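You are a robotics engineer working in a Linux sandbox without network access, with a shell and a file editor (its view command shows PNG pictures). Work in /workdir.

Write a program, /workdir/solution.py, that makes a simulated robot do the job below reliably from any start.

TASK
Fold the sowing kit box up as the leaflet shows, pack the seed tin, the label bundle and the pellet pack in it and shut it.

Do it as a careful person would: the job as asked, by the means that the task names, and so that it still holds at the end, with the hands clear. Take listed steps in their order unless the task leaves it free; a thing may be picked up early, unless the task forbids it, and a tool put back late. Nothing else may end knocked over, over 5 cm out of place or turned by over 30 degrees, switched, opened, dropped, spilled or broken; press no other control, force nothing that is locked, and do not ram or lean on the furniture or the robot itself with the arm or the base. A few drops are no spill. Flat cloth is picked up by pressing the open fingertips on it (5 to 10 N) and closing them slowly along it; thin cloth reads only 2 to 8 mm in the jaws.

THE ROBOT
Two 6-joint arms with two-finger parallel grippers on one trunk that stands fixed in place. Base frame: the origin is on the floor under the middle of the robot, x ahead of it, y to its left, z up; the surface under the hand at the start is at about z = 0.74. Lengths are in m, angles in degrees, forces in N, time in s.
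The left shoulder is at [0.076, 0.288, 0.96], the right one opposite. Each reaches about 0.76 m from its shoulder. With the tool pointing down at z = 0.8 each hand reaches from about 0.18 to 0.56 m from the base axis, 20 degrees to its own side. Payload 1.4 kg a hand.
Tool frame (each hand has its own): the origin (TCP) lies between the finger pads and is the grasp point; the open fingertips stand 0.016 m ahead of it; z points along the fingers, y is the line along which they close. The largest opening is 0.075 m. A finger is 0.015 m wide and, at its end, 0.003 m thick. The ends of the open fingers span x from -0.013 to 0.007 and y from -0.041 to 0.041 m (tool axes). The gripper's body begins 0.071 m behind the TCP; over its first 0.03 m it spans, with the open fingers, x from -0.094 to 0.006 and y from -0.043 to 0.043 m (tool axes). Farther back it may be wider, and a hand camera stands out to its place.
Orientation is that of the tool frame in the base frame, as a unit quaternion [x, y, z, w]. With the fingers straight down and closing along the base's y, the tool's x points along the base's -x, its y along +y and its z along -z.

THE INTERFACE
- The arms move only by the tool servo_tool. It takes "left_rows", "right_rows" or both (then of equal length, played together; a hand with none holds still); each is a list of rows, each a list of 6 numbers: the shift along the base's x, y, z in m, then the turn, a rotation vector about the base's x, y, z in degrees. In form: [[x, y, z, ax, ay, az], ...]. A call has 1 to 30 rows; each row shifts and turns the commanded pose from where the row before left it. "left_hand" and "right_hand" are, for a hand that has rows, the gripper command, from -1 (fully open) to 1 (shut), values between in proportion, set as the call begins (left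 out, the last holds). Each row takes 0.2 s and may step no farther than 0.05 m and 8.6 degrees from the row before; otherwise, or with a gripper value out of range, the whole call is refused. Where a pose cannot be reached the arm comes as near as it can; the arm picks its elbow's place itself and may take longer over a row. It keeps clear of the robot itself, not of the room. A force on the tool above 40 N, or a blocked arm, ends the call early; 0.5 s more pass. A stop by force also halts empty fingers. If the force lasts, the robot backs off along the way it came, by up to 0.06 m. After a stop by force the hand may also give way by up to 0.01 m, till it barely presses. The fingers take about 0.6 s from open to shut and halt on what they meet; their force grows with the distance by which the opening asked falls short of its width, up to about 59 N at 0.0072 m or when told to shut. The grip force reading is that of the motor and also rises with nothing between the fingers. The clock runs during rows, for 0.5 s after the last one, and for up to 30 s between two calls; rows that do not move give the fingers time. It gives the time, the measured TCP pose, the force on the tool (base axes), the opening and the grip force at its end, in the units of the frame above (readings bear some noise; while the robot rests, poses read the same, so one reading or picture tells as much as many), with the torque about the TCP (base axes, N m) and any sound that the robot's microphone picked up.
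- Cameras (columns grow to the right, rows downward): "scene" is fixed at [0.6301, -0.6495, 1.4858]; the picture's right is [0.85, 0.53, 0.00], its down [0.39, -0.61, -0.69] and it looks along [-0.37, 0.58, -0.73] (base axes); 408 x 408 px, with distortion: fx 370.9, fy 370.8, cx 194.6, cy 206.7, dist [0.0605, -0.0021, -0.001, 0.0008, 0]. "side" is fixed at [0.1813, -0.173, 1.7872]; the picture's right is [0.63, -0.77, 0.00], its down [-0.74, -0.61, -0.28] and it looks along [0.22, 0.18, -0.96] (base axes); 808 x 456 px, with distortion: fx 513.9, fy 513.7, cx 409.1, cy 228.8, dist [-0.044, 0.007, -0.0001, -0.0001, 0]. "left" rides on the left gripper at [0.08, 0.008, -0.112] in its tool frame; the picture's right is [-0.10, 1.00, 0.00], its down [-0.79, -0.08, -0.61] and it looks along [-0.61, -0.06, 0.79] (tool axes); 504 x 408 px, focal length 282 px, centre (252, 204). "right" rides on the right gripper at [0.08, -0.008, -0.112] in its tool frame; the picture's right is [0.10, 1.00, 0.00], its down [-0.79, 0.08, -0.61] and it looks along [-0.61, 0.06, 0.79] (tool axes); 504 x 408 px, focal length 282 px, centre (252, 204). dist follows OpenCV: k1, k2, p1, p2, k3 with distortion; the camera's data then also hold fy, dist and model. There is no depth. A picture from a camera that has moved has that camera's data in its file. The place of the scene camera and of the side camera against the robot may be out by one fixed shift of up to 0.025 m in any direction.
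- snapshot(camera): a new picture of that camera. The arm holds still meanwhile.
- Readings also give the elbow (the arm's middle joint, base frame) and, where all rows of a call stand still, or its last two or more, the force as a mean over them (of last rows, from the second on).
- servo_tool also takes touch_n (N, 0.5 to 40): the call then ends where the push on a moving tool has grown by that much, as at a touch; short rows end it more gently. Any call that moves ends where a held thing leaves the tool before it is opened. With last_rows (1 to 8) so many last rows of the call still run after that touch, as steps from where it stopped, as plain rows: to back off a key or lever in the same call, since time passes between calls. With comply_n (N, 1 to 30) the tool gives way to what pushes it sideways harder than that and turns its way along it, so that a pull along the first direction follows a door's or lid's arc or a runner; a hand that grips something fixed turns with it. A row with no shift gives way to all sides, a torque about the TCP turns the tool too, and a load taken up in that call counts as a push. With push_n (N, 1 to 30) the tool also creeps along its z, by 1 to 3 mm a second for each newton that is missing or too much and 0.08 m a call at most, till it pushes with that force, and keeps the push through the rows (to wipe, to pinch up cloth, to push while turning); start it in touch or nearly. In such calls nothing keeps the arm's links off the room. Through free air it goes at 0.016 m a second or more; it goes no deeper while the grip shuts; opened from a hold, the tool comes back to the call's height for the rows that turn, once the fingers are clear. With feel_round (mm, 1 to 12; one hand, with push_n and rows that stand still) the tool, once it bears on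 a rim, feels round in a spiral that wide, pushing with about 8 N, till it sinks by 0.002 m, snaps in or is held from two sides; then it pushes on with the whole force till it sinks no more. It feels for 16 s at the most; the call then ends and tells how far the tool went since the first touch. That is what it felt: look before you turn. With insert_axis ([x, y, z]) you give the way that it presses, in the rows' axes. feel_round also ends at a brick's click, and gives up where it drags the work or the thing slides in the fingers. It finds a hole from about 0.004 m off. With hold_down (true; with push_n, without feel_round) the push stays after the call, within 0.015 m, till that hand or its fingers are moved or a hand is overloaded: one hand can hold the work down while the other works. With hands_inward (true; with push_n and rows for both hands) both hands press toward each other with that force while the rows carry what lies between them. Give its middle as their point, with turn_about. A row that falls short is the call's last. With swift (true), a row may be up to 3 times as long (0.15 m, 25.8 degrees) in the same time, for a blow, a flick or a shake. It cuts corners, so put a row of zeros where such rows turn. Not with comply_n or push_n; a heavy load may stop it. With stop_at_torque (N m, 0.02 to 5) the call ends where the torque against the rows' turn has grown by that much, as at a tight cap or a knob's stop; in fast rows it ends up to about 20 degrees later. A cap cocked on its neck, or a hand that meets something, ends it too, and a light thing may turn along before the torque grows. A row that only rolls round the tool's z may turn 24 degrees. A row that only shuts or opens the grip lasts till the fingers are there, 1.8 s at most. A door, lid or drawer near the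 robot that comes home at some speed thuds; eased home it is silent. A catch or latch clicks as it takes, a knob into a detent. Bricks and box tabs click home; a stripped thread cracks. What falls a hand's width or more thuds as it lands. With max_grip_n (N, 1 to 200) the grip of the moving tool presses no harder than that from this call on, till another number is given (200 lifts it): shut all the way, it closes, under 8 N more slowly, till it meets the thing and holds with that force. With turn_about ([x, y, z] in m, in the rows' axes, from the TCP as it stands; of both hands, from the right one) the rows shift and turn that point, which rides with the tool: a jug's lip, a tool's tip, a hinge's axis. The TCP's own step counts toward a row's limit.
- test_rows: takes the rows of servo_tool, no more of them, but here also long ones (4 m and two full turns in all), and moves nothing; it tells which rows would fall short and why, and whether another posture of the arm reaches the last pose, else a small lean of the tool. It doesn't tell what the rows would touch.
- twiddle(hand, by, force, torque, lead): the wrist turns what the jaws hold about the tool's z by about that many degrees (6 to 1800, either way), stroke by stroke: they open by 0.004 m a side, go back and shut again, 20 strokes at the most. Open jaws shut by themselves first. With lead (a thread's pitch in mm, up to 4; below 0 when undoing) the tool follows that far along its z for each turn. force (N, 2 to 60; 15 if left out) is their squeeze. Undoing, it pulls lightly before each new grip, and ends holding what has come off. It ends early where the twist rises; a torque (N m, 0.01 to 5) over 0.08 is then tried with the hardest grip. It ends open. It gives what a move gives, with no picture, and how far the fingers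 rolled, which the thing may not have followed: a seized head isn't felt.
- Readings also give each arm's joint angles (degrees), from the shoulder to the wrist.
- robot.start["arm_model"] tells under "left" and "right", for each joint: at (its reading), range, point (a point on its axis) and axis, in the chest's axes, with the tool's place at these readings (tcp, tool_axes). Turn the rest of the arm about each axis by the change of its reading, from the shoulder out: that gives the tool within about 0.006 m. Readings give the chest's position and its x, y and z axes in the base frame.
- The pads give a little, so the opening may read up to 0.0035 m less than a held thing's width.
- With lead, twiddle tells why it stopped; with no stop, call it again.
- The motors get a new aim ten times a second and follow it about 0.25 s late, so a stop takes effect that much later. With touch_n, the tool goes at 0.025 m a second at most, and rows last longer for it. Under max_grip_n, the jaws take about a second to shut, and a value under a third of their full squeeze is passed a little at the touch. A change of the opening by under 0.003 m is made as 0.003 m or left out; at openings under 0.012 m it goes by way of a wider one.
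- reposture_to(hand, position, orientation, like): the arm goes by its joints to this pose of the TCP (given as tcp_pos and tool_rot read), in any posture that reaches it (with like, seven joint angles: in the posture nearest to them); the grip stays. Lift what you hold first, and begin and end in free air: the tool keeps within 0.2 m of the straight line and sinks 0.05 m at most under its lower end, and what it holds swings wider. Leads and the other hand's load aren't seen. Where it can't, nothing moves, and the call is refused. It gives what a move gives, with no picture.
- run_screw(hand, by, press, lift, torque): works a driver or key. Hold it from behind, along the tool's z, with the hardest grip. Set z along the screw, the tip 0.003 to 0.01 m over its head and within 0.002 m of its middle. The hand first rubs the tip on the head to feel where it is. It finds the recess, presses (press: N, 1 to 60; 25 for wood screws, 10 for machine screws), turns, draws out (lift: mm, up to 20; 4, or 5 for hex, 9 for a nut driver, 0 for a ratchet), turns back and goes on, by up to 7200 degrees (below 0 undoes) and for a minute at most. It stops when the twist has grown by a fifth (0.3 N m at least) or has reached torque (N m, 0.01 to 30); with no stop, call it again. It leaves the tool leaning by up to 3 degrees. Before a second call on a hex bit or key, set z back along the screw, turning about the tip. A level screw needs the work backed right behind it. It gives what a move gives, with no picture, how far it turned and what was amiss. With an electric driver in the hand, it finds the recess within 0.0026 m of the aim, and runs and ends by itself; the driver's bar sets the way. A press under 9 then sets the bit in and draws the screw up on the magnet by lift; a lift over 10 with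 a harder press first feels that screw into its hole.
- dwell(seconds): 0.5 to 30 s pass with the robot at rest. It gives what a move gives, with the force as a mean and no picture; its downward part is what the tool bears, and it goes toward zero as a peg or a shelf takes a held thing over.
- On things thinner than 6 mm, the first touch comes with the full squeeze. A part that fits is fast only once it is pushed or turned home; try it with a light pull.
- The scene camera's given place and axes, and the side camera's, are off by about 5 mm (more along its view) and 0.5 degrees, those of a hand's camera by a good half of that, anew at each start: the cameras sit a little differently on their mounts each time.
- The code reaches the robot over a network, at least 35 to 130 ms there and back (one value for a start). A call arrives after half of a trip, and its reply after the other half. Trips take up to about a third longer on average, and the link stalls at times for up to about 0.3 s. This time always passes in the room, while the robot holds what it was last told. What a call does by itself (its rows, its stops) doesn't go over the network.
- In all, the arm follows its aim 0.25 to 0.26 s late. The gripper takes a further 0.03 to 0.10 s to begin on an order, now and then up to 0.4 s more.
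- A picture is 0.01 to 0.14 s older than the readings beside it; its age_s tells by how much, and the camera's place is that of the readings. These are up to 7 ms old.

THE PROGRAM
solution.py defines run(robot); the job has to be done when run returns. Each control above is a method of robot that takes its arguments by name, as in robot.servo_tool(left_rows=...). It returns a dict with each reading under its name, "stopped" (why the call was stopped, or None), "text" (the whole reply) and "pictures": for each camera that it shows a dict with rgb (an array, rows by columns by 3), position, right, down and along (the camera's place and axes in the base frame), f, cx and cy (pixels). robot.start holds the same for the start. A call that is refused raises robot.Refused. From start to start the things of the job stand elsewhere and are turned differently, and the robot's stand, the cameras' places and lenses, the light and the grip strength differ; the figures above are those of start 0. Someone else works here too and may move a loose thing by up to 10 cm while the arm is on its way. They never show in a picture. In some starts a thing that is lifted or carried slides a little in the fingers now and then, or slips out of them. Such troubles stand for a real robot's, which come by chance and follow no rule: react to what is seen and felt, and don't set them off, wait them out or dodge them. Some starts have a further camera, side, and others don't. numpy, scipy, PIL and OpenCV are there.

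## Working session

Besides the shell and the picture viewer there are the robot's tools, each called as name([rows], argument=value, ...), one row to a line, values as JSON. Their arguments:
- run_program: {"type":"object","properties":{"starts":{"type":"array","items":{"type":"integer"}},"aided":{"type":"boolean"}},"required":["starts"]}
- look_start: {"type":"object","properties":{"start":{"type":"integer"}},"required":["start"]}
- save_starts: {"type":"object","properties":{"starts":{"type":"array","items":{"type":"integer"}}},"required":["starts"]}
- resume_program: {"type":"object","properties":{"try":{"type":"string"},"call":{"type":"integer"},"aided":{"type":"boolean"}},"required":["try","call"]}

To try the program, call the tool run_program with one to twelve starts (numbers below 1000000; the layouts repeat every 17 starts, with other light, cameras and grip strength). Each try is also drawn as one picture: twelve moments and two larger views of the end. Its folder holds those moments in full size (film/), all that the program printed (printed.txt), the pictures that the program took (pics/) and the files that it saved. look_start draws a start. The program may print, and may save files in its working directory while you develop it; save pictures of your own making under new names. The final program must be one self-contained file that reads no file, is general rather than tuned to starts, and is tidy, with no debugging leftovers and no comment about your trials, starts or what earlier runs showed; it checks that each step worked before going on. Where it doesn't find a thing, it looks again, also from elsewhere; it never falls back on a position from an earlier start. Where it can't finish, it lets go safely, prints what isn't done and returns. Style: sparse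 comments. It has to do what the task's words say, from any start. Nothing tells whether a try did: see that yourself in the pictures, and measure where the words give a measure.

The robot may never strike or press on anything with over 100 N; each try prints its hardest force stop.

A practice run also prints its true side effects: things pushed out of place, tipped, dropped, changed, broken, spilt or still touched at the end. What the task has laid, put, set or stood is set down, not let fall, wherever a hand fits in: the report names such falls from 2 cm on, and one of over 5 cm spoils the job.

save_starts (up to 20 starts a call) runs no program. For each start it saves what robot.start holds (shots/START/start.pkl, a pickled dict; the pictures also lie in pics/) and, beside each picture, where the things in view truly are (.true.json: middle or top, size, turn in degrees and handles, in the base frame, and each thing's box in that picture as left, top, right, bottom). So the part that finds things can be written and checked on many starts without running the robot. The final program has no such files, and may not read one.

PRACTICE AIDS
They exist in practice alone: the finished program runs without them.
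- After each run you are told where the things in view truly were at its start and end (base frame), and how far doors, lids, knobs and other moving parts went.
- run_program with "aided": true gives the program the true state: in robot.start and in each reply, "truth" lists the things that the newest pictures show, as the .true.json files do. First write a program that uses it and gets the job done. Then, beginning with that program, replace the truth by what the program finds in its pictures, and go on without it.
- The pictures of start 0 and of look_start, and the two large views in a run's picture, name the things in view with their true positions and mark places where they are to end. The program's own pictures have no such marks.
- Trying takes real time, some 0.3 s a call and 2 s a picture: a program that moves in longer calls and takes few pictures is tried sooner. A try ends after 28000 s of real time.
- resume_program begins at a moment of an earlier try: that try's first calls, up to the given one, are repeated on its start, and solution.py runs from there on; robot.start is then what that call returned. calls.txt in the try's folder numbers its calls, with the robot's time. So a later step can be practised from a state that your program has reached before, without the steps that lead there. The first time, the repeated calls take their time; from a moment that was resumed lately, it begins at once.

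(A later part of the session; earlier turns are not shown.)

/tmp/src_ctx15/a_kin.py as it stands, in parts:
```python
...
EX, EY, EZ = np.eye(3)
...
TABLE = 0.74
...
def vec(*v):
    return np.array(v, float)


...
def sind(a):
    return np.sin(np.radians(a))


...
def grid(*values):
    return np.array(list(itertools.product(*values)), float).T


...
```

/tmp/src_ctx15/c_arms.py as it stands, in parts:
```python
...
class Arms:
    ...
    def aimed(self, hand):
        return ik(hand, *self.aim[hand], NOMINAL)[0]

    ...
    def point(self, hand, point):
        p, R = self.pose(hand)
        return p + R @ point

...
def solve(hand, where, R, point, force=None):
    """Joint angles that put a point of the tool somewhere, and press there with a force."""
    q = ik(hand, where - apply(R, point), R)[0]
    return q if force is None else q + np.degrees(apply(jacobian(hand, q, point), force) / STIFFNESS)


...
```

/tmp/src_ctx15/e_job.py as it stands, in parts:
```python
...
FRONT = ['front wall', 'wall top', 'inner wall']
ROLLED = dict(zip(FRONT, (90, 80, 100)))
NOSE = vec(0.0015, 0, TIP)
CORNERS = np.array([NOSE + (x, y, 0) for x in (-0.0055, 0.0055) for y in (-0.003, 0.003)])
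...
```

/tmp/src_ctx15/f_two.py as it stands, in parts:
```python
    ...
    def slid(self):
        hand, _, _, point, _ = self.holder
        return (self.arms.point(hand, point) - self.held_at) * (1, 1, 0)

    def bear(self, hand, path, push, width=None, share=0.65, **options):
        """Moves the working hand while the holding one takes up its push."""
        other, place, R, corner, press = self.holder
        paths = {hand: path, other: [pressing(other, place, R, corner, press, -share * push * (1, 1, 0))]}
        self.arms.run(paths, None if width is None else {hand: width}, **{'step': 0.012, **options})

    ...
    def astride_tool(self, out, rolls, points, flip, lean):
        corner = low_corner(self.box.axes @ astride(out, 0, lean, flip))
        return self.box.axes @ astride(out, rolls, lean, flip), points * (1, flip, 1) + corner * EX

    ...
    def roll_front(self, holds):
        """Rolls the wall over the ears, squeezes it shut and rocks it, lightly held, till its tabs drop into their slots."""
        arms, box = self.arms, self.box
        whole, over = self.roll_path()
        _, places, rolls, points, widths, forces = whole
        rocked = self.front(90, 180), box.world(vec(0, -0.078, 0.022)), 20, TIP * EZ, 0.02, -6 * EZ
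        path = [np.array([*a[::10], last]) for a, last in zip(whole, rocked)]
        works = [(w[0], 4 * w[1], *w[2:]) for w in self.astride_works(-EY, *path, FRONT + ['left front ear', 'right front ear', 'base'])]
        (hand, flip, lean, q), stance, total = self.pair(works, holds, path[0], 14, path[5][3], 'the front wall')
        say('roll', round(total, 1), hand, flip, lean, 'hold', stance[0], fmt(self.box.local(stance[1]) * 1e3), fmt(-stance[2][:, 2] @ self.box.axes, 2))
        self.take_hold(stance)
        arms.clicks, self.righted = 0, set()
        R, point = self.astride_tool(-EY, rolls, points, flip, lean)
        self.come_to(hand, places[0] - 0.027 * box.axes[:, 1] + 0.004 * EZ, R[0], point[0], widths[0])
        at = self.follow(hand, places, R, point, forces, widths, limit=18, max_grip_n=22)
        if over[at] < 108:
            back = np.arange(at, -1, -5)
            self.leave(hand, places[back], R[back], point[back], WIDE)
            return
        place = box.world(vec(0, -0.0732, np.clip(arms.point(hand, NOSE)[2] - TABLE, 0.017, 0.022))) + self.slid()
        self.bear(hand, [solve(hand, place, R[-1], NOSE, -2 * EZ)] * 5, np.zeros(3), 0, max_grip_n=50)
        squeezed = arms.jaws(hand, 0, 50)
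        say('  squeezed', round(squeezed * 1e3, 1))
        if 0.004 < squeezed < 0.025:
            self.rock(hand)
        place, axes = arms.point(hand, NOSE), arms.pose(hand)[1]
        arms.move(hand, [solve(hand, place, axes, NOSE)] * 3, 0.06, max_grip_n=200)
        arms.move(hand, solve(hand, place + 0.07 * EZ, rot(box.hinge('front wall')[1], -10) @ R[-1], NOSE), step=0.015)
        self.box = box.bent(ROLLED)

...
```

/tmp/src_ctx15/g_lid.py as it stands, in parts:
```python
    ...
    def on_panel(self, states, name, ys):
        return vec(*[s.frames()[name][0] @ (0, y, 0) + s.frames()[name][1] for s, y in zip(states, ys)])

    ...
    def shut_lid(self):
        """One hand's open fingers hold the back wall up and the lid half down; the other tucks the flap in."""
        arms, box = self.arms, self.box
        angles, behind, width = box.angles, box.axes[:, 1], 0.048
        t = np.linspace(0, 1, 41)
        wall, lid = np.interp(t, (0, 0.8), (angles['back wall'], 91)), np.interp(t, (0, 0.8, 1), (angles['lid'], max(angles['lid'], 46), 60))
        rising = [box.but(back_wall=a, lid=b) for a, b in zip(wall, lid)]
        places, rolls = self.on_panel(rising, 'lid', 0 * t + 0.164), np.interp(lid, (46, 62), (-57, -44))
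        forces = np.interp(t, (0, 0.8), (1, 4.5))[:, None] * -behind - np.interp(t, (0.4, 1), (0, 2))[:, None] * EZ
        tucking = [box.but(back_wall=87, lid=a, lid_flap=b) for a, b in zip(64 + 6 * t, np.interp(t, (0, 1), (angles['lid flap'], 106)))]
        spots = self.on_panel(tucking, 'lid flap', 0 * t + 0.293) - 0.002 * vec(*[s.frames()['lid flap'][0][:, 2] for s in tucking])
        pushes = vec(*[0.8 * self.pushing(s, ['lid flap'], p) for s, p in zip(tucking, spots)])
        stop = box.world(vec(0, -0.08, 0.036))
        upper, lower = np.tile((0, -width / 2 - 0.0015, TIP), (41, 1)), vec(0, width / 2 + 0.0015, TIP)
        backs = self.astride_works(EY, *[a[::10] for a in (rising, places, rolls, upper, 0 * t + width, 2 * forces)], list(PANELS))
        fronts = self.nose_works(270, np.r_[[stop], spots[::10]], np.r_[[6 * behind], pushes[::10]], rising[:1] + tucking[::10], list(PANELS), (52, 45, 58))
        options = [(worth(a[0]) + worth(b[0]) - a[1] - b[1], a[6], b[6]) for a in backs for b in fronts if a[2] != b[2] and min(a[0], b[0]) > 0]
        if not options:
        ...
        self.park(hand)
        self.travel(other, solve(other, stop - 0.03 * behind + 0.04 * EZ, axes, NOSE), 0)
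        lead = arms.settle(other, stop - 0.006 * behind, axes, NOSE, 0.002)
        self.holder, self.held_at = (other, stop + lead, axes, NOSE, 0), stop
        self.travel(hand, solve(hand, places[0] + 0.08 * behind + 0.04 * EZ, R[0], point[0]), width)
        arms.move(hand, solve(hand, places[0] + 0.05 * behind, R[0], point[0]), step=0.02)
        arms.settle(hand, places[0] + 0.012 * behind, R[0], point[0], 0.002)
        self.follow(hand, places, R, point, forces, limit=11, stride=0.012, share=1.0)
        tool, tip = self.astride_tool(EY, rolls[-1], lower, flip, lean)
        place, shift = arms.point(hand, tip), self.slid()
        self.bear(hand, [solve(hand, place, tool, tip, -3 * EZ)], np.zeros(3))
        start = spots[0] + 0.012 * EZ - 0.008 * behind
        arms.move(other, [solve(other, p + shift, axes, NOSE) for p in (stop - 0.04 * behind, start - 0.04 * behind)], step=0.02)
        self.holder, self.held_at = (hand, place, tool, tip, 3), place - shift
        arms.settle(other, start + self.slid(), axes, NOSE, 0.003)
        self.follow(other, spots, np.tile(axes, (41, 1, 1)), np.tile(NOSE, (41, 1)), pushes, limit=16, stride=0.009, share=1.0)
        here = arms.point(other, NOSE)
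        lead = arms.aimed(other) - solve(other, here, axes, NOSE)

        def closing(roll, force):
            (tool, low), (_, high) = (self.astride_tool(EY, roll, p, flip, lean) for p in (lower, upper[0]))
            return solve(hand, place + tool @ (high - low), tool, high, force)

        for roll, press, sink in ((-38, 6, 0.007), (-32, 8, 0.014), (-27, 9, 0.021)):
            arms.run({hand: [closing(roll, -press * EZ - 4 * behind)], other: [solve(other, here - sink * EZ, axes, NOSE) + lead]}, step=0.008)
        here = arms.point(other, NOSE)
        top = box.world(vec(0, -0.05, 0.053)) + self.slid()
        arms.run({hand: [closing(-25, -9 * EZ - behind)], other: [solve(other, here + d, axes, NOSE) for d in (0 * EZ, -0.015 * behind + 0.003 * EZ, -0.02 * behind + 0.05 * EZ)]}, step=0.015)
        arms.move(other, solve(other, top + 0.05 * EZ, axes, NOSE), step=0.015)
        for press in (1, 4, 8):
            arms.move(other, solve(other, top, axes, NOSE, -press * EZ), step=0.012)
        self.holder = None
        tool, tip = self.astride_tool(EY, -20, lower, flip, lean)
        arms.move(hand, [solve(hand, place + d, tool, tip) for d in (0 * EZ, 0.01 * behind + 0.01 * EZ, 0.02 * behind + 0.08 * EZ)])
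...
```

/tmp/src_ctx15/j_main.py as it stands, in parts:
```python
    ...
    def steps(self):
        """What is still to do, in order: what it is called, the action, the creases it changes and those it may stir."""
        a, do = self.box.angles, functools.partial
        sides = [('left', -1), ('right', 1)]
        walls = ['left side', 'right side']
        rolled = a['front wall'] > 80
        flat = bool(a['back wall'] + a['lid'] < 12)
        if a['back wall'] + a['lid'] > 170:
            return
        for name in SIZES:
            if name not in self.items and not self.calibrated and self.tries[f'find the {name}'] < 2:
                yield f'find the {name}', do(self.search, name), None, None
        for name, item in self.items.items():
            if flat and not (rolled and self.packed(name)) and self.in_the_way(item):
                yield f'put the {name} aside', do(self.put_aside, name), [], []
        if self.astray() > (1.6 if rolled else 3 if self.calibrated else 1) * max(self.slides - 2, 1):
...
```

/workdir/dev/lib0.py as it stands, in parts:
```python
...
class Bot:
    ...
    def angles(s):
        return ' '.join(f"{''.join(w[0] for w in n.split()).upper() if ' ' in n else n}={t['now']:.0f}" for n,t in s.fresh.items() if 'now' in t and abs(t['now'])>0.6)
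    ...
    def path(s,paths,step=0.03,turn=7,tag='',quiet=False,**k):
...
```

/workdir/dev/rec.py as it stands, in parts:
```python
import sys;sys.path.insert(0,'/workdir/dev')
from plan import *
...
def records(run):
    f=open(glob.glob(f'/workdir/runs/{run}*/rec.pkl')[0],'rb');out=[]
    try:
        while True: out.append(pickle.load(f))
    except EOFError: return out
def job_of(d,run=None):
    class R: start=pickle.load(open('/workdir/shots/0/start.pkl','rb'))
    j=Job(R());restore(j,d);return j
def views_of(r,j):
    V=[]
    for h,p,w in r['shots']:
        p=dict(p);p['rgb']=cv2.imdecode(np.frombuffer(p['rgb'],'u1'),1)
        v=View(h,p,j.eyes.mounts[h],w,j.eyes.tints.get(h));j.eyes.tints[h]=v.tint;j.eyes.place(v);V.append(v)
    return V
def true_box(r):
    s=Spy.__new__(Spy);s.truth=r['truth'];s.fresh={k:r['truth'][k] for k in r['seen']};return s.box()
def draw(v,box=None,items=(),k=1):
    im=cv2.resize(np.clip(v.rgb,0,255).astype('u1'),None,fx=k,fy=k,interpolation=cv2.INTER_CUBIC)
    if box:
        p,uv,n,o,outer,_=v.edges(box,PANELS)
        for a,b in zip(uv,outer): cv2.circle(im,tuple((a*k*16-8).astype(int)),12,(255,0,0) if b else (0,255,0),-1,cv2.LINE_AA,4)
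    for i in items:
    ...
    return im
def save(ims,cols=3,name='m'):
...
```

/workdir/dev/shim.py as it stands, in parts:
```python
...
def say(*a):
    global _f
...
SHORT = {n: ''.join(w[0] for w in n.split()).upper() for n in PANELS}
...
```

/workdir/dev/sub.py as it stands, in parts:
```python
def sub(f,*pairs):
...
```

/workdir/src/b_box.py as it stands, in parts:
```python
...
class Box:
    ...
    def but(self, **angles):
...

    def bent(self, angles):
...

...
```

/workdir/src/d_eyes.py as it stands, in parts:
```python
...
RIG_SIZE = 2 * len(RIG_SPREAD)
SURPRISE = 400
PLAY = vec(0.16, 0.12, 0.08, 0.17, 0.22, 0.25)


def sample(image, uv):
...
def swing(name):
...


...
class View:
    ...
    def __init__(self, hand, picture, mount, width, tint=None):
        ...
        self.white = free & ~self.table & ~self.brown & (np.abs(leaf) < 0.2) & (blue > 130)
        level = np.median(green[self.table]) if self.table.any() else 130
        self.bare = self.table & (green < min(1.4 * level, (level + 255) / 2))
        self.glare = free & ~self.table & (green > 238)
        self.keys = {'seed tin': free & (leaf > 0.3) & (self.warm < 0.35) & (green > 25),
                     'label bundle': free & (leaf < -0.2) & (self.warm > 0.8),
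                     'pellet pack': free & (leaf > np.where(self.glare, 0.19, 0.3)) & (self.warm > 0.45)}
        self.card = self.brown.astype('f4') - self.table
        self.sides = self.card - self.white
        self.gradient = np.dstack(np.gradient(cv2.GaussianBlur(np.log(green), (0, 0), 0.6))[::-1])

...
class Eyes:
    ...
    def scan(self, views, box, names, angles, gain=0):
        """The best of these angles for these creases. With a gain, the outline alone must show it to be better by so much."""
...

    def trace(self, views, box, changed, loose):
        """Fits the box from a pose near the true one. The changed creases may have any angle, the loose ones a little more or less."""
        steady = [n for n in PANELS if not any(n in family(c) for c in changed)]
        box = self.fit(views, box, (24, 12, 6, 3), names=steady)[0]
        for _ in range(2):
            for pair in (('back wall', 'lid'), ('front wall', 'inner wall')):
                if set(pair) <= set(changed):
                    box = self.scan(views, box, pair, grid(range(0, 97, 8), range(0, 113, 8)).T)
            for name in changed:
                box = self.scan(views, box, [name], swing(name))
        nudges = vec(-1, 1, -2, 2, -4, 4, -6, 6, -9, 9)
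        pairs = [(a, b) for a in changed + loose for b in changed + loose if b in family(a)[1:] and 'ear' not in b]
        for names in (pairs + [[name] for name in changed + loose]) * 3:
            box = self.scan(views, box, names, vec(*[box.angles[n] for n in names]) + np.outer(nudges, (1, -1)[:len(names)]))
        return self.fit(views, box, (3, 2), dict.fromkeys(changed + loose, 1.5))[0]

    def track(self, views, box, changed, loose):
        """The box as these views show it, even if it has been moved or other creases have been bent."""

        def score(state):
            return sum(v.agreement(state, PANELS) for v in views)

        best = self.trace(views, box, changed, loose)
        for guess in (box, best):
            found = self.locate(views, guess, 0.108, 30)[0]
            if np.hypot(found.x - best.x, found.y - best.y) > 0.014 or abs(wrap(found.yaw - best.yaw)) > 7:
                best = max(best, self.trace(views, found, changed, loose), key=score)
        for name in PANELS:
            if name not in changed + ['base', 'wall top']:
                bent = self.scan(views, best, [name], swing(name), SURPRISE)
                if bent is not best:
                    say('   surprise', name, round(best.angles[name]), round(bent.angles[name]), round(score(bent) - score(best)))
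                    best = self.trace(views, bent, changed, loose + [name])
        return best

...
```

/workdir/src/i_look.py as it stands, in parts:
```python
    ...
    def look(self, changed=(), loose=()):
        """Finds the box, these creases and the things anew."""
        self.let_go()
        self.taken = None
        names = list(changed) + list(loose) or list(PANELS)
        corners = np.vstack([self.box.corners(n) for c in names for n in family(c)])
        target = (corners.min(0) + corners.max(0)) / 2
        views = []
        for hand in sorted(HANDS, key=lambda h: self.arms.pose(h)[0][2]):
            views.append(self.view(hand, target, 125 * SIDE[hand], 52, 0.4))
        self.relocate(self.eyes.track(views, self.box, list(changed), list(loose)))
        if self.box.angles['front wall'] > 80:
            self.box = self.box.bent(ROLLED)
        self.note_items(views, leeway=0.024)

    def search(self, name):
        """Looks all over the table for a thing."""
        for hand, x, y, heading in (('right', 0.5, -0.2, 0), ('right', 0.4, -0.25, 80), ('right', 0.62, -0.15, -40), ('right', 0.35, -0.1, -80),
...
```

```bash
cd /workdir; cat > /tmp/e.py <<'E'
import sys;sys.path.insert(0,'/workdir/dev')
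from sub import sub
sub('src/g_lid.py',"max(angles['lid'], 46), 60))","max(angles['lid'], 46), 56))",
"""        places, rolls = self.on_panel(rising, 'lid', 0 * t + 0.164), np.interp""","""        places, rolls = self.on_panel(rising, 'lid', np.maximum(0.0765 + 0.057 / sind(wall), 0.164)), np.interp""",
"zip(64 + 6 * t, np.interp(t, (0, 1), (angles['lid flap'], 106)))","zip(62 + 6 * t, np.interp(t, (0, 1), (angles['lid flap'], 106)))",
"""        tool, tip = self.astride_tool(EY, rolls[-1], lower, flip, lean)
        place, shift = arms.point(hand, tip), self.slid()
        self.bear(hand, [solve(hand, place, tool, tip, -3 * EZ)], np.zeros(3))
""","""        roll, (tool, tip) = rolls[-1], self.astride_tool(EY, rolls[-1], lower, flip, lean)
        place, shift = arms.point(hand, tip), self.slid()
        for _ in range(4):
            tool = self.astride_tool(EY, roll, lower, flip, lean)[0]
            self.bear(hand, [solve(hand, place, tool, tip, -3 * EZ - behind)], np.zeros(3))
            high = arms.point(hand, point[-1])[2] - TABLE - 0.0705
            say('  lid held', round(roll), round(high * 1e3, 1))
            if abs(high) < 0.0012:
                break
            roll = np.clip(roll + 1500 * high, -60, -42)
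""",
"""        here = arms.point(other, NOSE)
        lead = arms.aimed(other) - solve(other, here, axes, NOSE)
""","""        here, place = arms.point(other, NOSE), self.held_at + self.slid()
        lead = arms.aimed(other) - solve(other, here, axes, NOSE)
""",
"""        for roll, press, sink in ((-38, 6, 0.007), (-32, 8, 0.014), (-27, 9, 0.021)):
            arms.run({hand: [closing(roll, -press * EZ - 4 * behind)], other: [solve(other, here - sink * EZ, axes, NOSE) + lead]}, step=0.008)
""","""        for roll, press, z in zip(np.linspace(roll, -27, 5)[1:], (5, 6, 8, 9), np.linspace(here[2], TABLE + 0.058, 5)[1:]):
            arms.run({hand: [closing(roll, -press * EZ - 4 * behind)], other: [solve(other, vec(*here[:2], z), axes, NOSE) + lead]}, step=0.008)
""")
sub('src/d_eyes.py',"""            for pair in (('back wall', 'lid'), ('front wall', 'inner wall')):
                if set(pair) <= set(changed):
                    box = self.scan(views, box, pair, grid(range(0, 97, 8), range(0, 113, 8)).T)
            for name in changed:
                box = self.scan(views, box, [name], swing(name))
""","""            for pair, angles in PAIRS.items():
                if set(pair) <= set(changed):
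                    box = self.scan(views, box, pair, angles)
            for name in changed:
                if name not in ('back wall', 'lid'):
                    box = self.scan(views, box, [name], swing(name))
""","SURPRISE = 400\n","""SURPRISE = 400
PAIRS = {('front wall', 'inner wall'): grid(range(0, 97, 8), range(0, 113, 8)).T,
         ('back wall', 'lid'): np.r_[grid(range(0, 61, 6), range(0, 73, 6)).T, [(88, a) for a in (70, 78, 86, 94)]]}
""")
sub('src/j_main.py',"a['lid'] > 170","a['lid'] > 166")
E
python /tmp/e.py; grep -n "place - shift" src/g_lid.py; cat > /tmp/t2.py <<'E'
import sys;sys.path.insert(0,'/workdir/dev')
from rec import *
ims=[]
for run in ('077_start0','080_start7','081_start2','081_start4','081_start5','081_start6'):
    for r in records(run):
        if r['kind']!='look' or 'lid' not in r['changed']: continue
        j=job_of(r['before']);V=views_of(r,j);T=true_box(r);r['changed']+=['lid flap']*('shut' in r['doing'] and 'lid flap' not in r['changed'])
        b=j.eyes.track(V,j.box,r['changed'],r['loose'])
        print(run,r['n'],r['doing'],' '.join(f"{SHORT[k]}={T.angles[k]:.0f}({b.angles[k]-T.angles[k]:+.0f})" for k in ('back wall','lid','lid flap')),flush=True)
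        if (run,r['n']) in (('081_start4',883),('081_start4',741)): ims+=[draw(v,T,(),1.5) for v in V]
save(ims,2)
E
python /tmp/t2.py
```

```text
187:        self.holder, self.held_at = (hand, place, tool, tip, 3), place - shift
077_start0 677 lift the lid BW=18(-4) L=-0(+4) LF=61(+1)
077_start0 720 fold the back wall up BW=10(-6) L=21(+6) LF=61(-1)
077_start0 747 fold the back wall up BW=10(-3) L=34(+3) LF=60(-0)
077_start0 780 fold the back wall up BW=36(-3) L=33(+3) LF=61(+1)
077_start0 912 shut the lid BW=50(-4) L=43(+3) LF=66(-1)
077_start0 949 shut the lid BW=88(-1) L=95(-3) LF=85(-17)
080_start7 809 lift the lid BW=5(-4) L=17(+3) LF=56(+0)
080_start7 839 fold the back wall up BW=10(+1) L=59(-1) LF=45(+5)
080_start7 976 shut the lid BW=20(-3) L=62(+2) LF=45(+3)
080_start7 1027 shut the lid BW=34(+11) L=65(-10) LF=45(+33)
080_start7 1089 shut the lid BW=48(+9) L=68(-9) LF=47(+20)
081_start2 740 lift the lid BW=19(-2) L=0(+1) LF=59(-0)
081_start2 773 fold the back wall up BW=43(-3) L=0(+3) LF=57(+1)
081_start2 886 shut the lid BW=50(-3) L=42(+3) LF=75(+3)
081_start2 937 shut the lid BW=50(+19) L=52(-20) LF=40(+3)
081_start2 970 shut the lid BW=50(+24) L=52(-25) LF=37(+6)
081_start2 1006 shut the lid BW=52(-2) L=54(+4) LF=-7(+70)
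081_start4 707 lift the lid BW=19(-0) L=-0(+0) LF=58(-0)
081_start4 741 fold the back wall up BW=43(-2) L=0(+2) LF=55(+2)
081_start4 883 shut the lid BW=88(-1) L=95(-2) LF=85(-16)
081_start5 1108 lift the lid BW=17(-4) L=-1(+5) LF=58(+0)
081_start5 1138 fold the back wall up BW=37(-2) L=0(+3) LF=57(+3)
081_start5 1240 shut the lid BW=37(-6) L=0(+7) LF=57(+0)
081_start5 1278 shut the lid BW=88(-0) L=94(-6) LF=86(+20)
081_start6 740 lift the lid BW=17(-5) L=-0(+5) LF=58(-1)
081_start6 771 fold the back wall up BW=38(-2) L=0(+2) LF=58(+3)
081_start6 945 shut the lid BW=88(-1) L=94(-2) LF=85(-17)
```

View /workdir/pics/m.png

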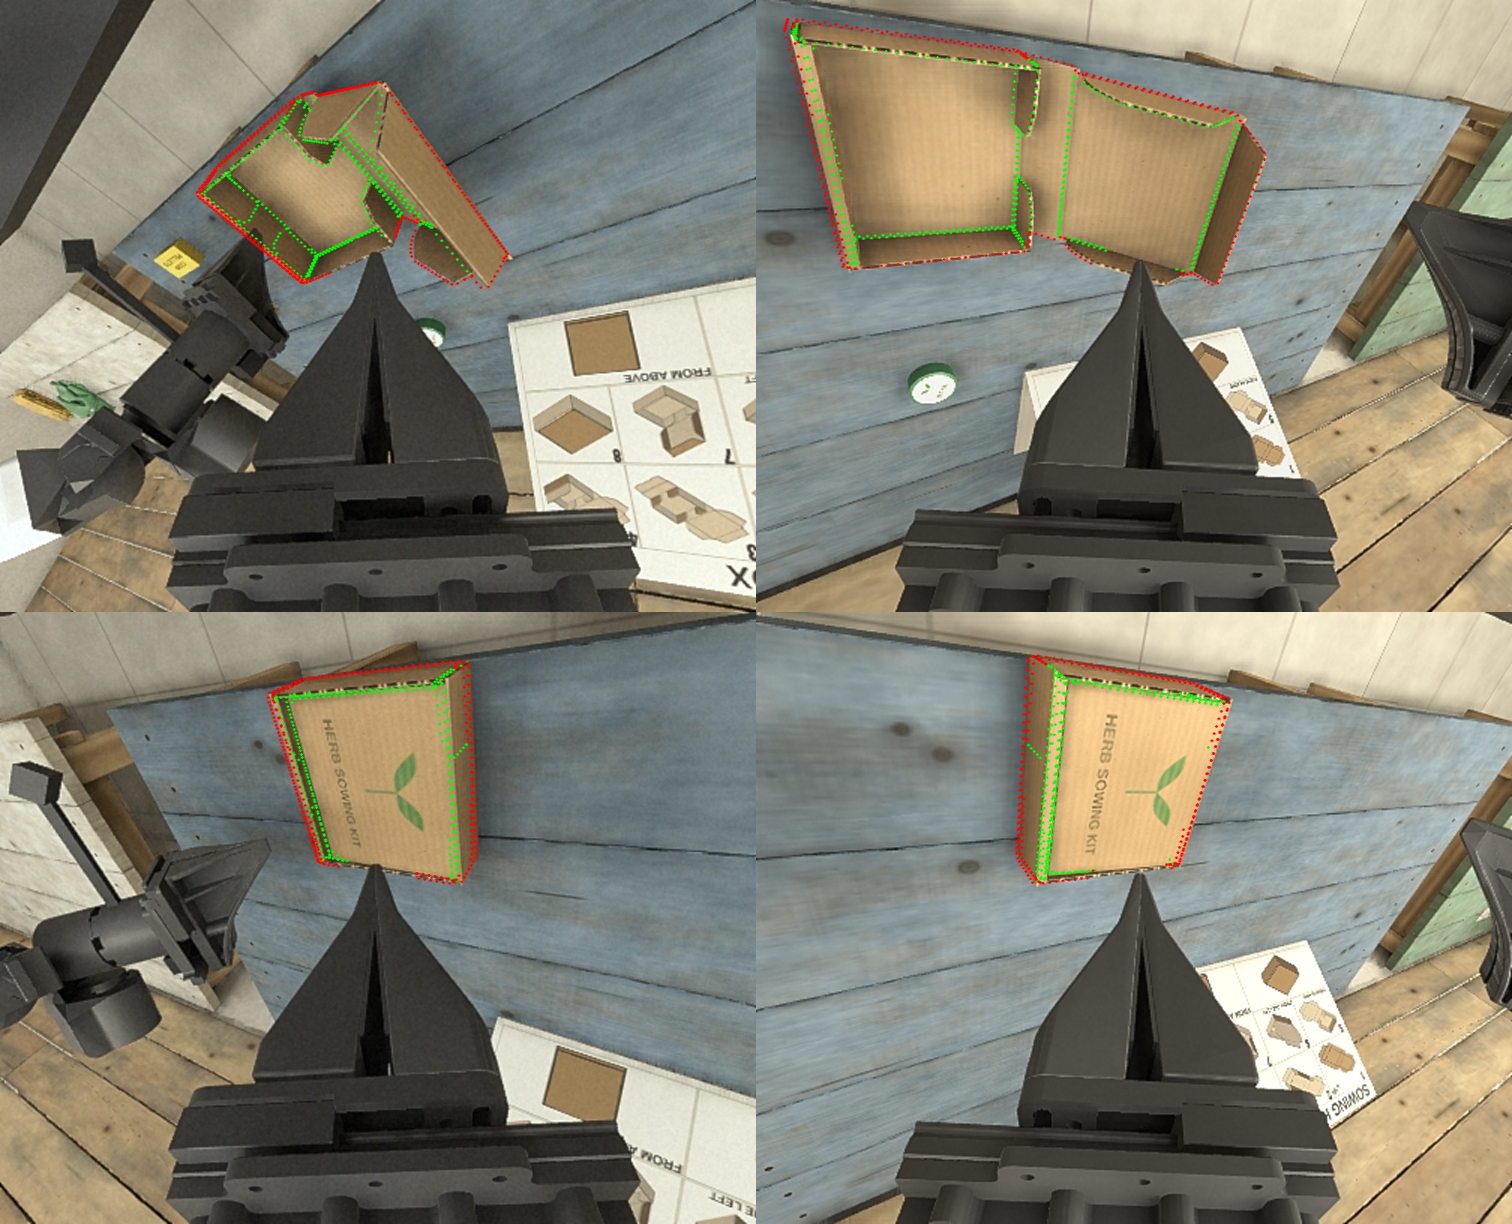

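```bash
cd /workdir; cat > /tmp/e.py <<'E'
import sys;sys.path.insert(0,'/workdir/dev')
from sub import sub
sub('src/i_look.py',"""            self.box = self.box.bent(ROLLED)
""","""            self.box = self.box.bent(ROLLED)
        wall, lid = self.box.angles['back wall'], self.box.angles['lid']
        if wall > SPRUNG_BACK and wall + lid < 150:
            self.box = self.box.but(back_wall=SPRUNG_BACK, lid=wall + lid - SPRUNG_BACK)
""")
sub('src/e_job.py',"NOSE = vec","SPRUNG_BACK = 52\nNOSE = vec")
E
python /tmp/e.py; grep -n -A1 "surprise" runs/081_start{1,3,9,11,12}/out.txt | cut -c6-230 | head -50
```

```text
081_start3/out.txt:54:   surprise inner wall 0 112 1201
081_start3/out.txt-55-LOOK #56 t122 cpu1.5 box 324 218 -13.7 err -1.4 -1.2 0.2 IW=0(+108) bundle[-8 -1]1

081_start3/out.txt:105:   surprise left back ear 0 -44 88
081_start3/out.txt-106-LOOK #102 t215 cpu1.5 box 324 218 -13.8 err -1.0 -1.3 0.1 IW=0(+108) LBE=0(-43) bundle[-8 -1]1

081_start3/out.txt:125:   surprise front wall 0 68 196
081_start3/out.txt-126-LOOK #120 t260 cpu1.5 box 342 134 -9.9 err -1.4 1.1 -0.0 FW=0(+63) IW=0(+108) LBE=0(-43) bundle[-8 -1]1

081_start3/out.txt:147:   surprise front wall 63 0 2081
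081_start3/out.txt:148:   surprise inner wall 108 4 1552
081_start3/out.txt:149:   surprise left side 0 84 -134
081_start3/out.txt-150-LOOK #140 t303 cpu1.8 box 363 47 -5.2 err -0.5 -0.8 -0.1 FW=0(-2) IW=0(+5) LS=0(+80) LBE=0(-43) bundle[-8 -1]1

081_start3/out.txt:170:   surprise left side 80 0 2220
081_start3/out.txt:171:   surprise left front ear 0 104 1167
081_start3/out.txt:172:   surprise left back ear -43 -4 656
081_start3/out.txt-173-LOOK #159 t337 cpu1.7 box 384 -39 0.3 err 0.2 -0.5 0.3 FW=-0(-2) IW=0(+5) LS=0(-4) LFE=0(+100) bundle[-8 -1]1

081_start9/out.txt:703:   surprise front wall 45 44 482
081_start9/out.txt-704-LOOK #515 t972 cpu2.0 box 382 -50 0.1 err 1.6 1.3 -0.0 FW=46(-3) WT=1(+3) IW=21 LS=92 LFE=88 LBE=94 RS=90 RFE=87(-2) RBE=90 bundle[11 -1]1 t pack[3 -7]0

081_start11/out.txt:885:   surprise left front ear 96 -60 228
081_start11/out.txt-886-LOOK #638 t1208 cpu2.0 box 421 -39 0.3 err 2.3 1.0 -0.1 FW=90 WT=81(-21) IW=98(-78) LS=92 LFE=90(-162) LBE=87 RS=92(+2) RFE=90(+8) RBE=91 bundle[7 0]0

081_start11/out.txt:908:   surprise left front ear -73 88 859
081_start11/out.txt-909-LOOK #658 t1250 cpu1.4 box 411 -62 0.9 err 1.0 -0.1 -0.1 FW=90 WT=81(-21) IW=98(-78) LS=92 LFE=90(+8) LBE=87 RS=92(+2) RFE=90(+8) RBE=91 bundle[7 0]0
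```

```bash
cd /workdir; cat > /tmp/t1.py <<'E'
import sys;sys.path.insert(0,'/workdir/dev')
from rec import *
ims=[]
R=records('081_start3')
for n in (56,159):
    r=[r for r in R if r['n']==n][0];j=job_of(r['before']);V=views_of(r,j);T=true_box(r)
    for v in V:
        ims.append(draw(v,T,(),1));ims.append(np.dstack([v.brown,v.table,v.white]).astype('u1')*255);print(v.tint)
save(ims,4)
E
python /tmp/t1.py
```

```text
[-0.0042  0.0604]
[-0.0774  0.0492]
[-0.0042  0.0604]
[-0.0774  0.0492]
```

View /workdir/pics/m.png

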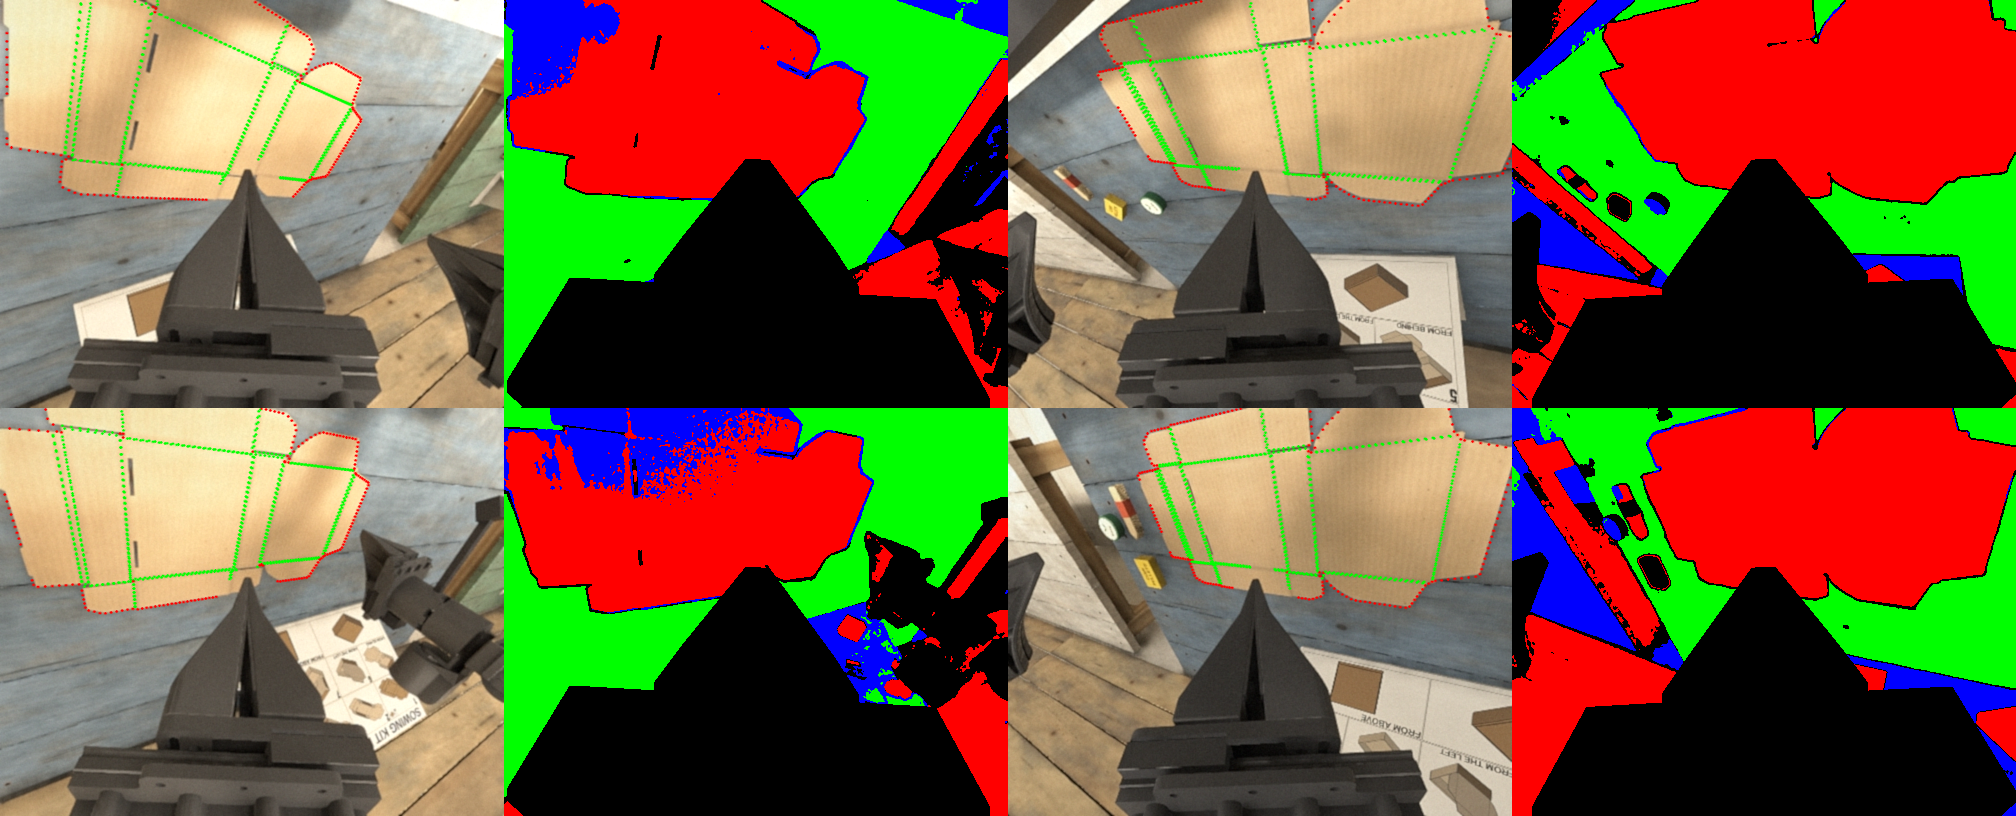

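```bash
cd /workdir; cat > /tmp/e.py <<'E'
import sys;sys.path.insert(0,'/workdir/dev')
from sub import sub
sub('src/d_eyes.py',"self.sides = self.card - self.white","self.sides = self.card - (self.white & ((red < 250) | (self.warm < 0.17)))",
"if name not in changed + ['base', 'wall top']:","if name not in changed + ['wall top'] and abs(best.angles[name]) > 8:")
sub('src/e_job.py',"ROLLED = dict(zip(FRONT, (90, 80, 100)))","ROLLED = {'front wall': 90, 'wall top': 80, 'inner wall': 100, 'left front ear': 90, 'right front ear': 90}")
sub('src/f_two.py',"arms.clicks, self.righted = 0, set()","self.righted = set()")
sub('src/i_look.py',"""            self.box = self.box.bent(ROLLED)
""","""            self.box = self.box.bent(ROLLED)
        else:
            self.arms.clicks = 0
""")
E
python /tmp/e.py; python dev/tk.py 0 081_start3 081_start11 > /tmp/tk1.txt 2>&1 & ./mk 'OPT.update(trust=False, limit=5)' 0 | tail -5; wait; cat /tmp/tk1.txt | cut -c1-160
```

```text
row out of reach, call 617 left [-18.  74.  27.  89.  -5. -68.] -0.7
row out of reach, call 618 left [-18.  68.  27.  90.  -5. -68.] -2.2
dry ok, calls 885
081_start3 78 put the pellet pack as pose 2 0.2 IW=0(+108)
081_start3 102 put the seed tin aside pose 2 0.2 IW=0(+108)
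    081_start3 120 [('   surprise left back ear -43 -24 528', 0)]
081_start3 120 slide the box within r pose 2 0.2 IW=0(+108)
    081_start3 140 [('   surprise front wall 63 0 2081', 0), ('   surprise inner wall 108 4 1552', 0), ('   surprise left back ear -43 4 1807', 0)]
    081_start3 159 [('   surprise left side 80 0 2248', 0), ('   surprise left back ear -43 -4 753', 0)]
081_start3 195 lift the left side pose 0 0.1 LFE=0(+100)
081_start3 211 lift the right side pose 1 0.2 LFE=0(+100)
081_start11 522 roll the front wall ov pose 1 0.0 IW=100(-96)
081_start11 541 push the left side upr pose 2 0.2 IW=100(-97) LFE=90(+7)
081_start11 562 push the right side up pose 2 -0.3 IW=100(-97) LFE=90(+7) RFE=90(+8)
081_start11 577 slide the box within r pose 1 0.0 IW=99(-97) LFE=90(+7) RFE=90(+8)
081_start11 616 roll the front wall ov pose 2 0.0 IW=98(-99) LFE=90(+7) RFE=90(+8)
    081_start11 638 [('   surprise left front ear 96 -60 229', 90)]
081_start11 638 push the left side upr pose 2 -0.1 IW=98(-99) LFE=90(-162) RFE=90(+8)
    081_start11 658 [('   surprise left front ear -73 88 767', 90)]
081_start11 658 turn the left front ea pose 1 -0.1 IW=98(-99) LFE=90(+8) RFE=90(+8)
081_start11 682 push the right side up pose 1 -0.4 IW=98(-99) LFE=90(+8) RFE=90(+9)
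081_start11 722 roll the front wall ov pose 1 -0.2 IW=96(-95) LFE=90(+8) RFE=90(+9)
081_start11 743 push the left side upr pose 2 -0.1 IW=96(-95) LFE=90(+7) RFE=90(+9)
bad 15 of 59 cpu 1.79 median/90% [[1.8, 0.1], [2.5, 0.4]]
```

run_program(starts=[24,25,27,29,30,31,32,33,18,20,26,28], aided=true)

```text
start 24: the program ran to its end; ended at 726 s after 374 calls; force stops 0; side effects: none; picture: runs/085_start24/film.png
truly, at the start (base frame, m): sowing kit box middle [0.413, 0.3, 0.741], turned 27.0 degrees; seed tin middle [0.537, -0.134, 0.75], turned -30.0 degrees; sowing kit box inside top [0.412, 0.302, 0.743], turned 27.0 degrees; label bundle middle [0.623, -0.007, 0.749], turned 121.0 degrees; pellet pack middle [0.453, 0.057, 0.75], turned -16.0 degrees; sowing kit box left side middle [0.319, 0.252, 0.741], turned to -0.0 degrees (shut 90.0, open 0.0); sowing kit box left front ear middle [0.365, 0.161, 0.741], turned to -0.0 degrees (shut 90.0, open 0.0); sowing kit box left back ear middle [0.274, 0.342, 0.741], turned to 0.0 degrees (shut 90.0, open 0.0); sowing kit box front wall middle [0.459, 0.21, 0.741], turned to -0.0 degrees (shut 90.0, open 0.0); sowing kit box back wall middle [0.367, 0.39, 0.741], turned to -0.0 degrees (shut 90.0, open 0.0); sowing kit box wall top middle [0.471, 0.186, 0.741], turned to -0.0 degrees (shut 90.0, open 0.0); sowing kit box inner wall middle [0.483, 0.162, 0.741], turned to 0.0 degrees (shut 90.0, open 0.0); sowing kit box left lid wing middle [0.238, 0.435, 0.741], turned to 0.0 degrees (shut 90.0, open 0.0); sowing kit box right side middle [0.507, 0.348, 0.741], turned to 0.0 degrees (shut 90.0, open 0.0); sowing kit box lid middle [0.324, 0.475, 0.741], turned to -0.0 degrees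 (shut 90.0, open 0.0); sowing kit box right front ear middle [0.553, 0.257, 0.741], turned to -0.0 degrees (shut 90.0, open 0.0)
truly, at the end (base frame, m): sowing kit box middle [0.388, -0.082, 0.742], turned 4.0 degrees; seed tin middle [0.457, -0.299, 0.75], turned -3.0 degrees; sowing kit box inside top [0.388, -0.08, 0.743], turned 4.0 degrees; label bundle middle [0.623, -0.007, 0.749], turned 121.0 degrees; pellet pack middle [0.333, -0.299, 0.75], turned 0.0 degrees; sowing kit box left side middle [0.309, -0.087, 0.766], turned to 96.0 degrees (shut 90.0, open 0.0); sowing kit box left back ear middle [0.285, 0.004, 0.767], turned to -42.8 degrees (shut 90.0, open 0.0); sowing kit box left front ear middle [0.296, -0.183, 0.767], turned to -42.5 degrees (shut 90.0, open 0.0); sowing kit box right side middle [0.468, -0.077, 0.766], turned to 92.1 degrees (shut 90.0, open 0.0); sowing kit box back wall middle [0.381, 0.018, 0.741], turned to 0.0 degrees (shut 90.0, open 0.0); sowing kit box inner wall middle [0.398, -0.237, 0.741], turned to 0.1 degrees (shut 90.0, open 0.0); sowing kit box wall top middle [0.396, -0.21, 0.742], turned to -0.1 degrees (shut 90.0, open 0.0); sowing kit box right back ear middle [0.481, 0.017, 0.766], turned to -43.4 degrees (shut 90.0, open 0.0); sowing kit box front wall middle [0.394, -0.183, 0.742], turned to -0.0 degrees (shut 90.0, open 0.0); sowing kit box right front ear middle [0.494, -0.17, 0.766], turned to -43.1 degrees (shut 90.0, open 0.0); sowing kit box left lid wing middle [0.28, 0.111, 0.742], turned to 0.4 degrees (shut 90.0, open 0.0)
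truly, parts that move: sowing kit box left side turns from 90 (shut) to 0 (open) degrees: -0 at the start, -0 to 162.1 on the way, 96 at the end; sowing kit box left front ear turns from 90 (shut) to 0 (open) degrees: -0 at the start, -76.7 to 0.2 on the way, -42.5 at the end; sowing kit box left back ear turns from 90 (shut) to 0 (open) degrees: 0 at the start, -77.1 to 0.5 on the way, -42.8 at the end; sowing kit box front wall turns from 90 (shut) to 0 (open) degrees: -0 at the start, -0.3 to 0.1 on the way, -0 at the end; sowing kit box back wall turns from 90 (shut) to 0 (open) degrees: -0 at the start, -0.2 to 4.7 on the way, 0 at the end; sowing kit box wall top turns from 90 (shut) to 0 (open) degrees: -0 at the start, -0.5 to -0 on the way, -0.1 at the end; sowing kit box inner wall turns from 90 (shut) to 0 (open) degrees: 0 at the start, 0 to 0.7 on the way, 0.1 at the end; sowing kit box left lid wing turns from 90 (shut) to 0 (open) degrees: 0 at the start, 0 to 0.5 on the way, 0.4 at the end

start 25: the program ran to its end; ended at 1013 s after 454 calls; force stops 0; side effects: none; picture: runs/085_start25/film.png
truly, at the start (base frame, m): sowing kit box middle [0.313, 0.242, 0.741], turned -22.0 degrees; seed tin middle [0.494, 0.183, 0.75], turned 12.0 degrees; sowing kit box inside top [0.313, 0.244, 0.743], turned -22.0 degrees; label bundle middle [0.395, -0.089, 0.749], turned 75.0 degrees; pellet pack middle [0.293, -0.036, 0.75], turned -24.0 degrees; sowing kit box left side middle [0.215, 0.282, 0.741], turned to -0.0 degrees (shut 90.0, open 0.0); sowing kit box back wall middle [0.351, 0.336, 0.741], turned to -0.0 degrees (shut 90.0, open 0.0); sowing kit box front wall middle [0.275, 0.149, 0.741], turned to -0.0 degrees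 (shut 90.0, open 0.0); sowing kit box right side middle [0.411, 0.202, 0.741], turned to -0.0 degrees (shut 90.0, open 0.0); sowing kit box left back ear middle [0.253, 0.375, 0.741], turned to 0.0 degrees (shut 90.0, open 0.0); sowing kit box wall top middle [0.264, 0.124, 0.741], turned to -0.0 degrees (shut 90.0, open 0.0); sowing kit box left front ear middle [0.176, 0.187, 0.741], turned to -0.0 degrees (shut 90.0, open 0.0); sowing kit box right back ear middle [0.448, 0.295, 0.741], turned to 0.0 degrees (shut 90.0, open 0.0); sowing kit box right front ear middle [0.372, 0.108, 0.741], turned to -0.0 degrees (shut 90.0, open 0.0); sowing kit box inner wall middle [0.254, 0.099, 0.741], turned to 0.0 degrees (shut 90.0, open 0.0); sowing kit box lid middle [0.387, 0.424, 0.741], turned to 0.0 degrees (shut 90.0, open 0.0)
truly, at the end (base frame, m): sowing kit box middle [0.388, -0.065, 0.742], turned 2.0 degrees; seed tin middle [0.571, 0.124, 0.75], turned 3.0 degrees; sowing kit box inside top [0.388, -0.063, 0.743], turned 2.0 degrees; label bundle middle [0.379, -0.322, 0.749], turned 1.0 degrees; pellet pack middle [0.241, -0.318, 0.75], turned -1.0 degrees; sowing kit box left lid wing middle [0.285, 0.131, 0.742], turned to 0.7 degrees (shut 90.0, open 0.0); sowing kit box lid flap middle [0.376, 0.222, 0.742], turned to 0.2 degrees (shut 90.0, open 0.0); sowing kit box left side middle [0.283, -0.069, 0.742], turned to 0.1 degrees (shut 90.0, open 0.0); sowing kit box lid middle [0.38, 0.132, 0.741], turned to 0.0 degrees (shut 90.0, open 0.0); sowing kit box left front ear middle [0.287, -0.171, 0.742], turned to 0.1 degrees (shut 90.0, open 0.0); sowing kit box left back ear middle [0.279, 0.031, 0.742], turned to 0.1 degrees (shut 90.0, open 0.0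); sowing kit box back wall middle [0.384, 0.036, 0.742], turned to -0.0 degrees (shut 90.0, open 0.0); sowing kit box front wall middle [0.393, -0.165, 0.741], turned to -0.0 degrees (shut 90.0, open 0.0); sowing kit box right lid wing middle [0.475, 0.139, 0.742], turned to 0.2 degrees (shut 90.0, open 0.0); sowing kit box wall top middle [0.394, -0.193, 0.742], turned to 0.3 degrees (shut 90.0, open 0.0); sowing kit box inner wall middle [0.395, -0.22, 0.742], turned to 0.1 degrees (shut 90.0, open 0.0)
truly, parts that move: sowing kit box left side turns from 90 (shut) to 0 (open) degrees: -0 at the start, -0 to 0.3 on the way, 0.1 at the end; sowing kit box back wall turns from 90 (shut) to 0 (open) degrees: -0 at the start, -0.1 to 0.1 on the way, -0 at the end; sowing kit box front wall turns from 90 (shut) to 0 (open) degrees: -0 at the start, -0.1 to -0 on the way, -0 at the end; sowing kit box right side turns from 90 (shut) to 0 (open) degrees: -0 at the start, -0 to 0.2 on the way, 0.1 at the end; sowing kit box left back ear turns from 90 (shut) to 0 (open) degrees: 0 at the start, -0.2 to 0.1 on the way, 0.1 at the end; sowing kit box wall top turns from 90 (shut) to 0 (open) degrees: -0 at the start, -0.1 to 0.4 on the way, 0.3 at the end; sowing kit box left front ear turns from 90 (shut) to 0 (open) degrees: -0 at the start, -0 to 0.2 on the way, 0.1 at the end; sowing kit box right back ear turns from 90 (shut) to 0 (open) degrees: 0 at the start, 0 to 0.1 on the way, 0.1 at the end

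start 27: the program ran to its end; ended at 1527 s after 852 calls; force stops 0; side effects: none; picture: runs/085_start27/film.png
truly, at the start (base frame, m): sowing kit box middle [0.456, 0.175, 0.741], turned 2.0 degrees; seed tin middle [0.634, -0.216, 0.75], turned -161.0 degrees; sowing kit box inside top [0.456, 0.177, 0.743], turned 2.0 degrees; label bundle middle [0.637, 0.006, 0.749], turned 128.0 degrees; pellet pack middle [0.499, -0.116, 0.75], turned -159.0 degrees; sowing kit box left side middle [0.351, 0.17, 0.741], turned to -0.0 degrees (shut 90.0, open 0.0); sowing kit box left back ear middle [0.346, 0.27, 0.741], turned to 0.0 degrees (shut 90.0, open 0.0); sowing kit box left front ear middle [0.355, 0.068, 0.741], turned to -0.0 degrees (shut 90.0, open 0.0); sowing kit box back wall middle [0.452, 0.275, 0.741], turned to -0.0 degrees (shut 90.0, open 0.0); sowing kit box front wall middle [0.46, 0.074, 0.741], turned to -0.0 degrees (shut 90.0, open 0.0); sowing kit box left lid wing middle [0.352, 0.37, 0.741], turned to 0.0 degrees (shut 90.0, open 0.0); sowing kit box wall top middle [0.462, 0.047, 0.741], turned to -0.0 degrees (shut 90.0, open 0.0); sowing kit box lid middle [0.448, 0.371, 0.741], turned to 0.0 degrees (shut 90.0, open 0.0); sowing kit box inner wall middle [0.463, 0.02, 0.741], turned to 0.0 degrees (shut 90.0, open 0.0); sowing kit box right side middle [0.562, 0.179, 0.741], turned to -0.0 degrees (shut 90.0, open 0.0); sowing kit box right back ear middle [0.557, 0.279, 0.741], turned to 0.0 degrees (shut 90.0, open 0.0)
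truly, at the end (base frame, m): sowing kit box middle [0.419, -0.059, 0.741], turned 0.0 degrees; seed tin middle [0.448, -0.073, 0.753], turned 175.0 degrees; sowing kit box inside top [0.419, -0.058, 0.743], turned 0.0 degrees; label bundle middle [0.417, -0.017, 0.752], turned -180.0 degrees; pellet pack middle [0.389, -0.071, 0.753], turned -91.0 degrees; sowing kit box wall top middle [0.418, -0.133, 0.79], turned to 79.7 degrees (shut 90.0, open 0.0); sowing kit box left front ear middle [0.366, -0.132, 0.765], turned to 89.6 degrees (shut 90.0, open 0.0); sowing kit box front wall middle [0.418, -0.136, 0.766], turned to 89.5 degrees (shut 90.0, open 0.0); sowing kit box inner wall middle [0.418, -0.129, 0.767], turned to 99.3 degrees (shut 90.0, open 0.0); sowing kit box lid flap middle [0.418, -0.125, 0.768], turned to 86.7 degrees (shut 90.0, open 0.0); sowing kit box right front ear middle [0.47, -0.133, 0.766], turned to 89.6 degrees (shut 90.0, open 0.0); sowing kit box lid middle [0.419, -0.052, 0.789], turned to 93.0 degrees (shut 90.0, open 0.0); sowing kit box left lid wing middle [0.346, -0.055, 0.771], turned to 103.3 degrees (shut 90.0, open 0.0); sowing kit box left side middle [0.338, -0.059, 0.766], turned to 91.6 degrees (shut 90.0, open 0.0); sowing kit box right lid wing middle [0.491, -0.056, 0.771], turned to 103.4 degrees (shut 90.0, open 0.0); sowing kit box right side middle [0.5, -0.06, 0.766], turned to 89.5 degrees (shut 90.0, open 0.0)
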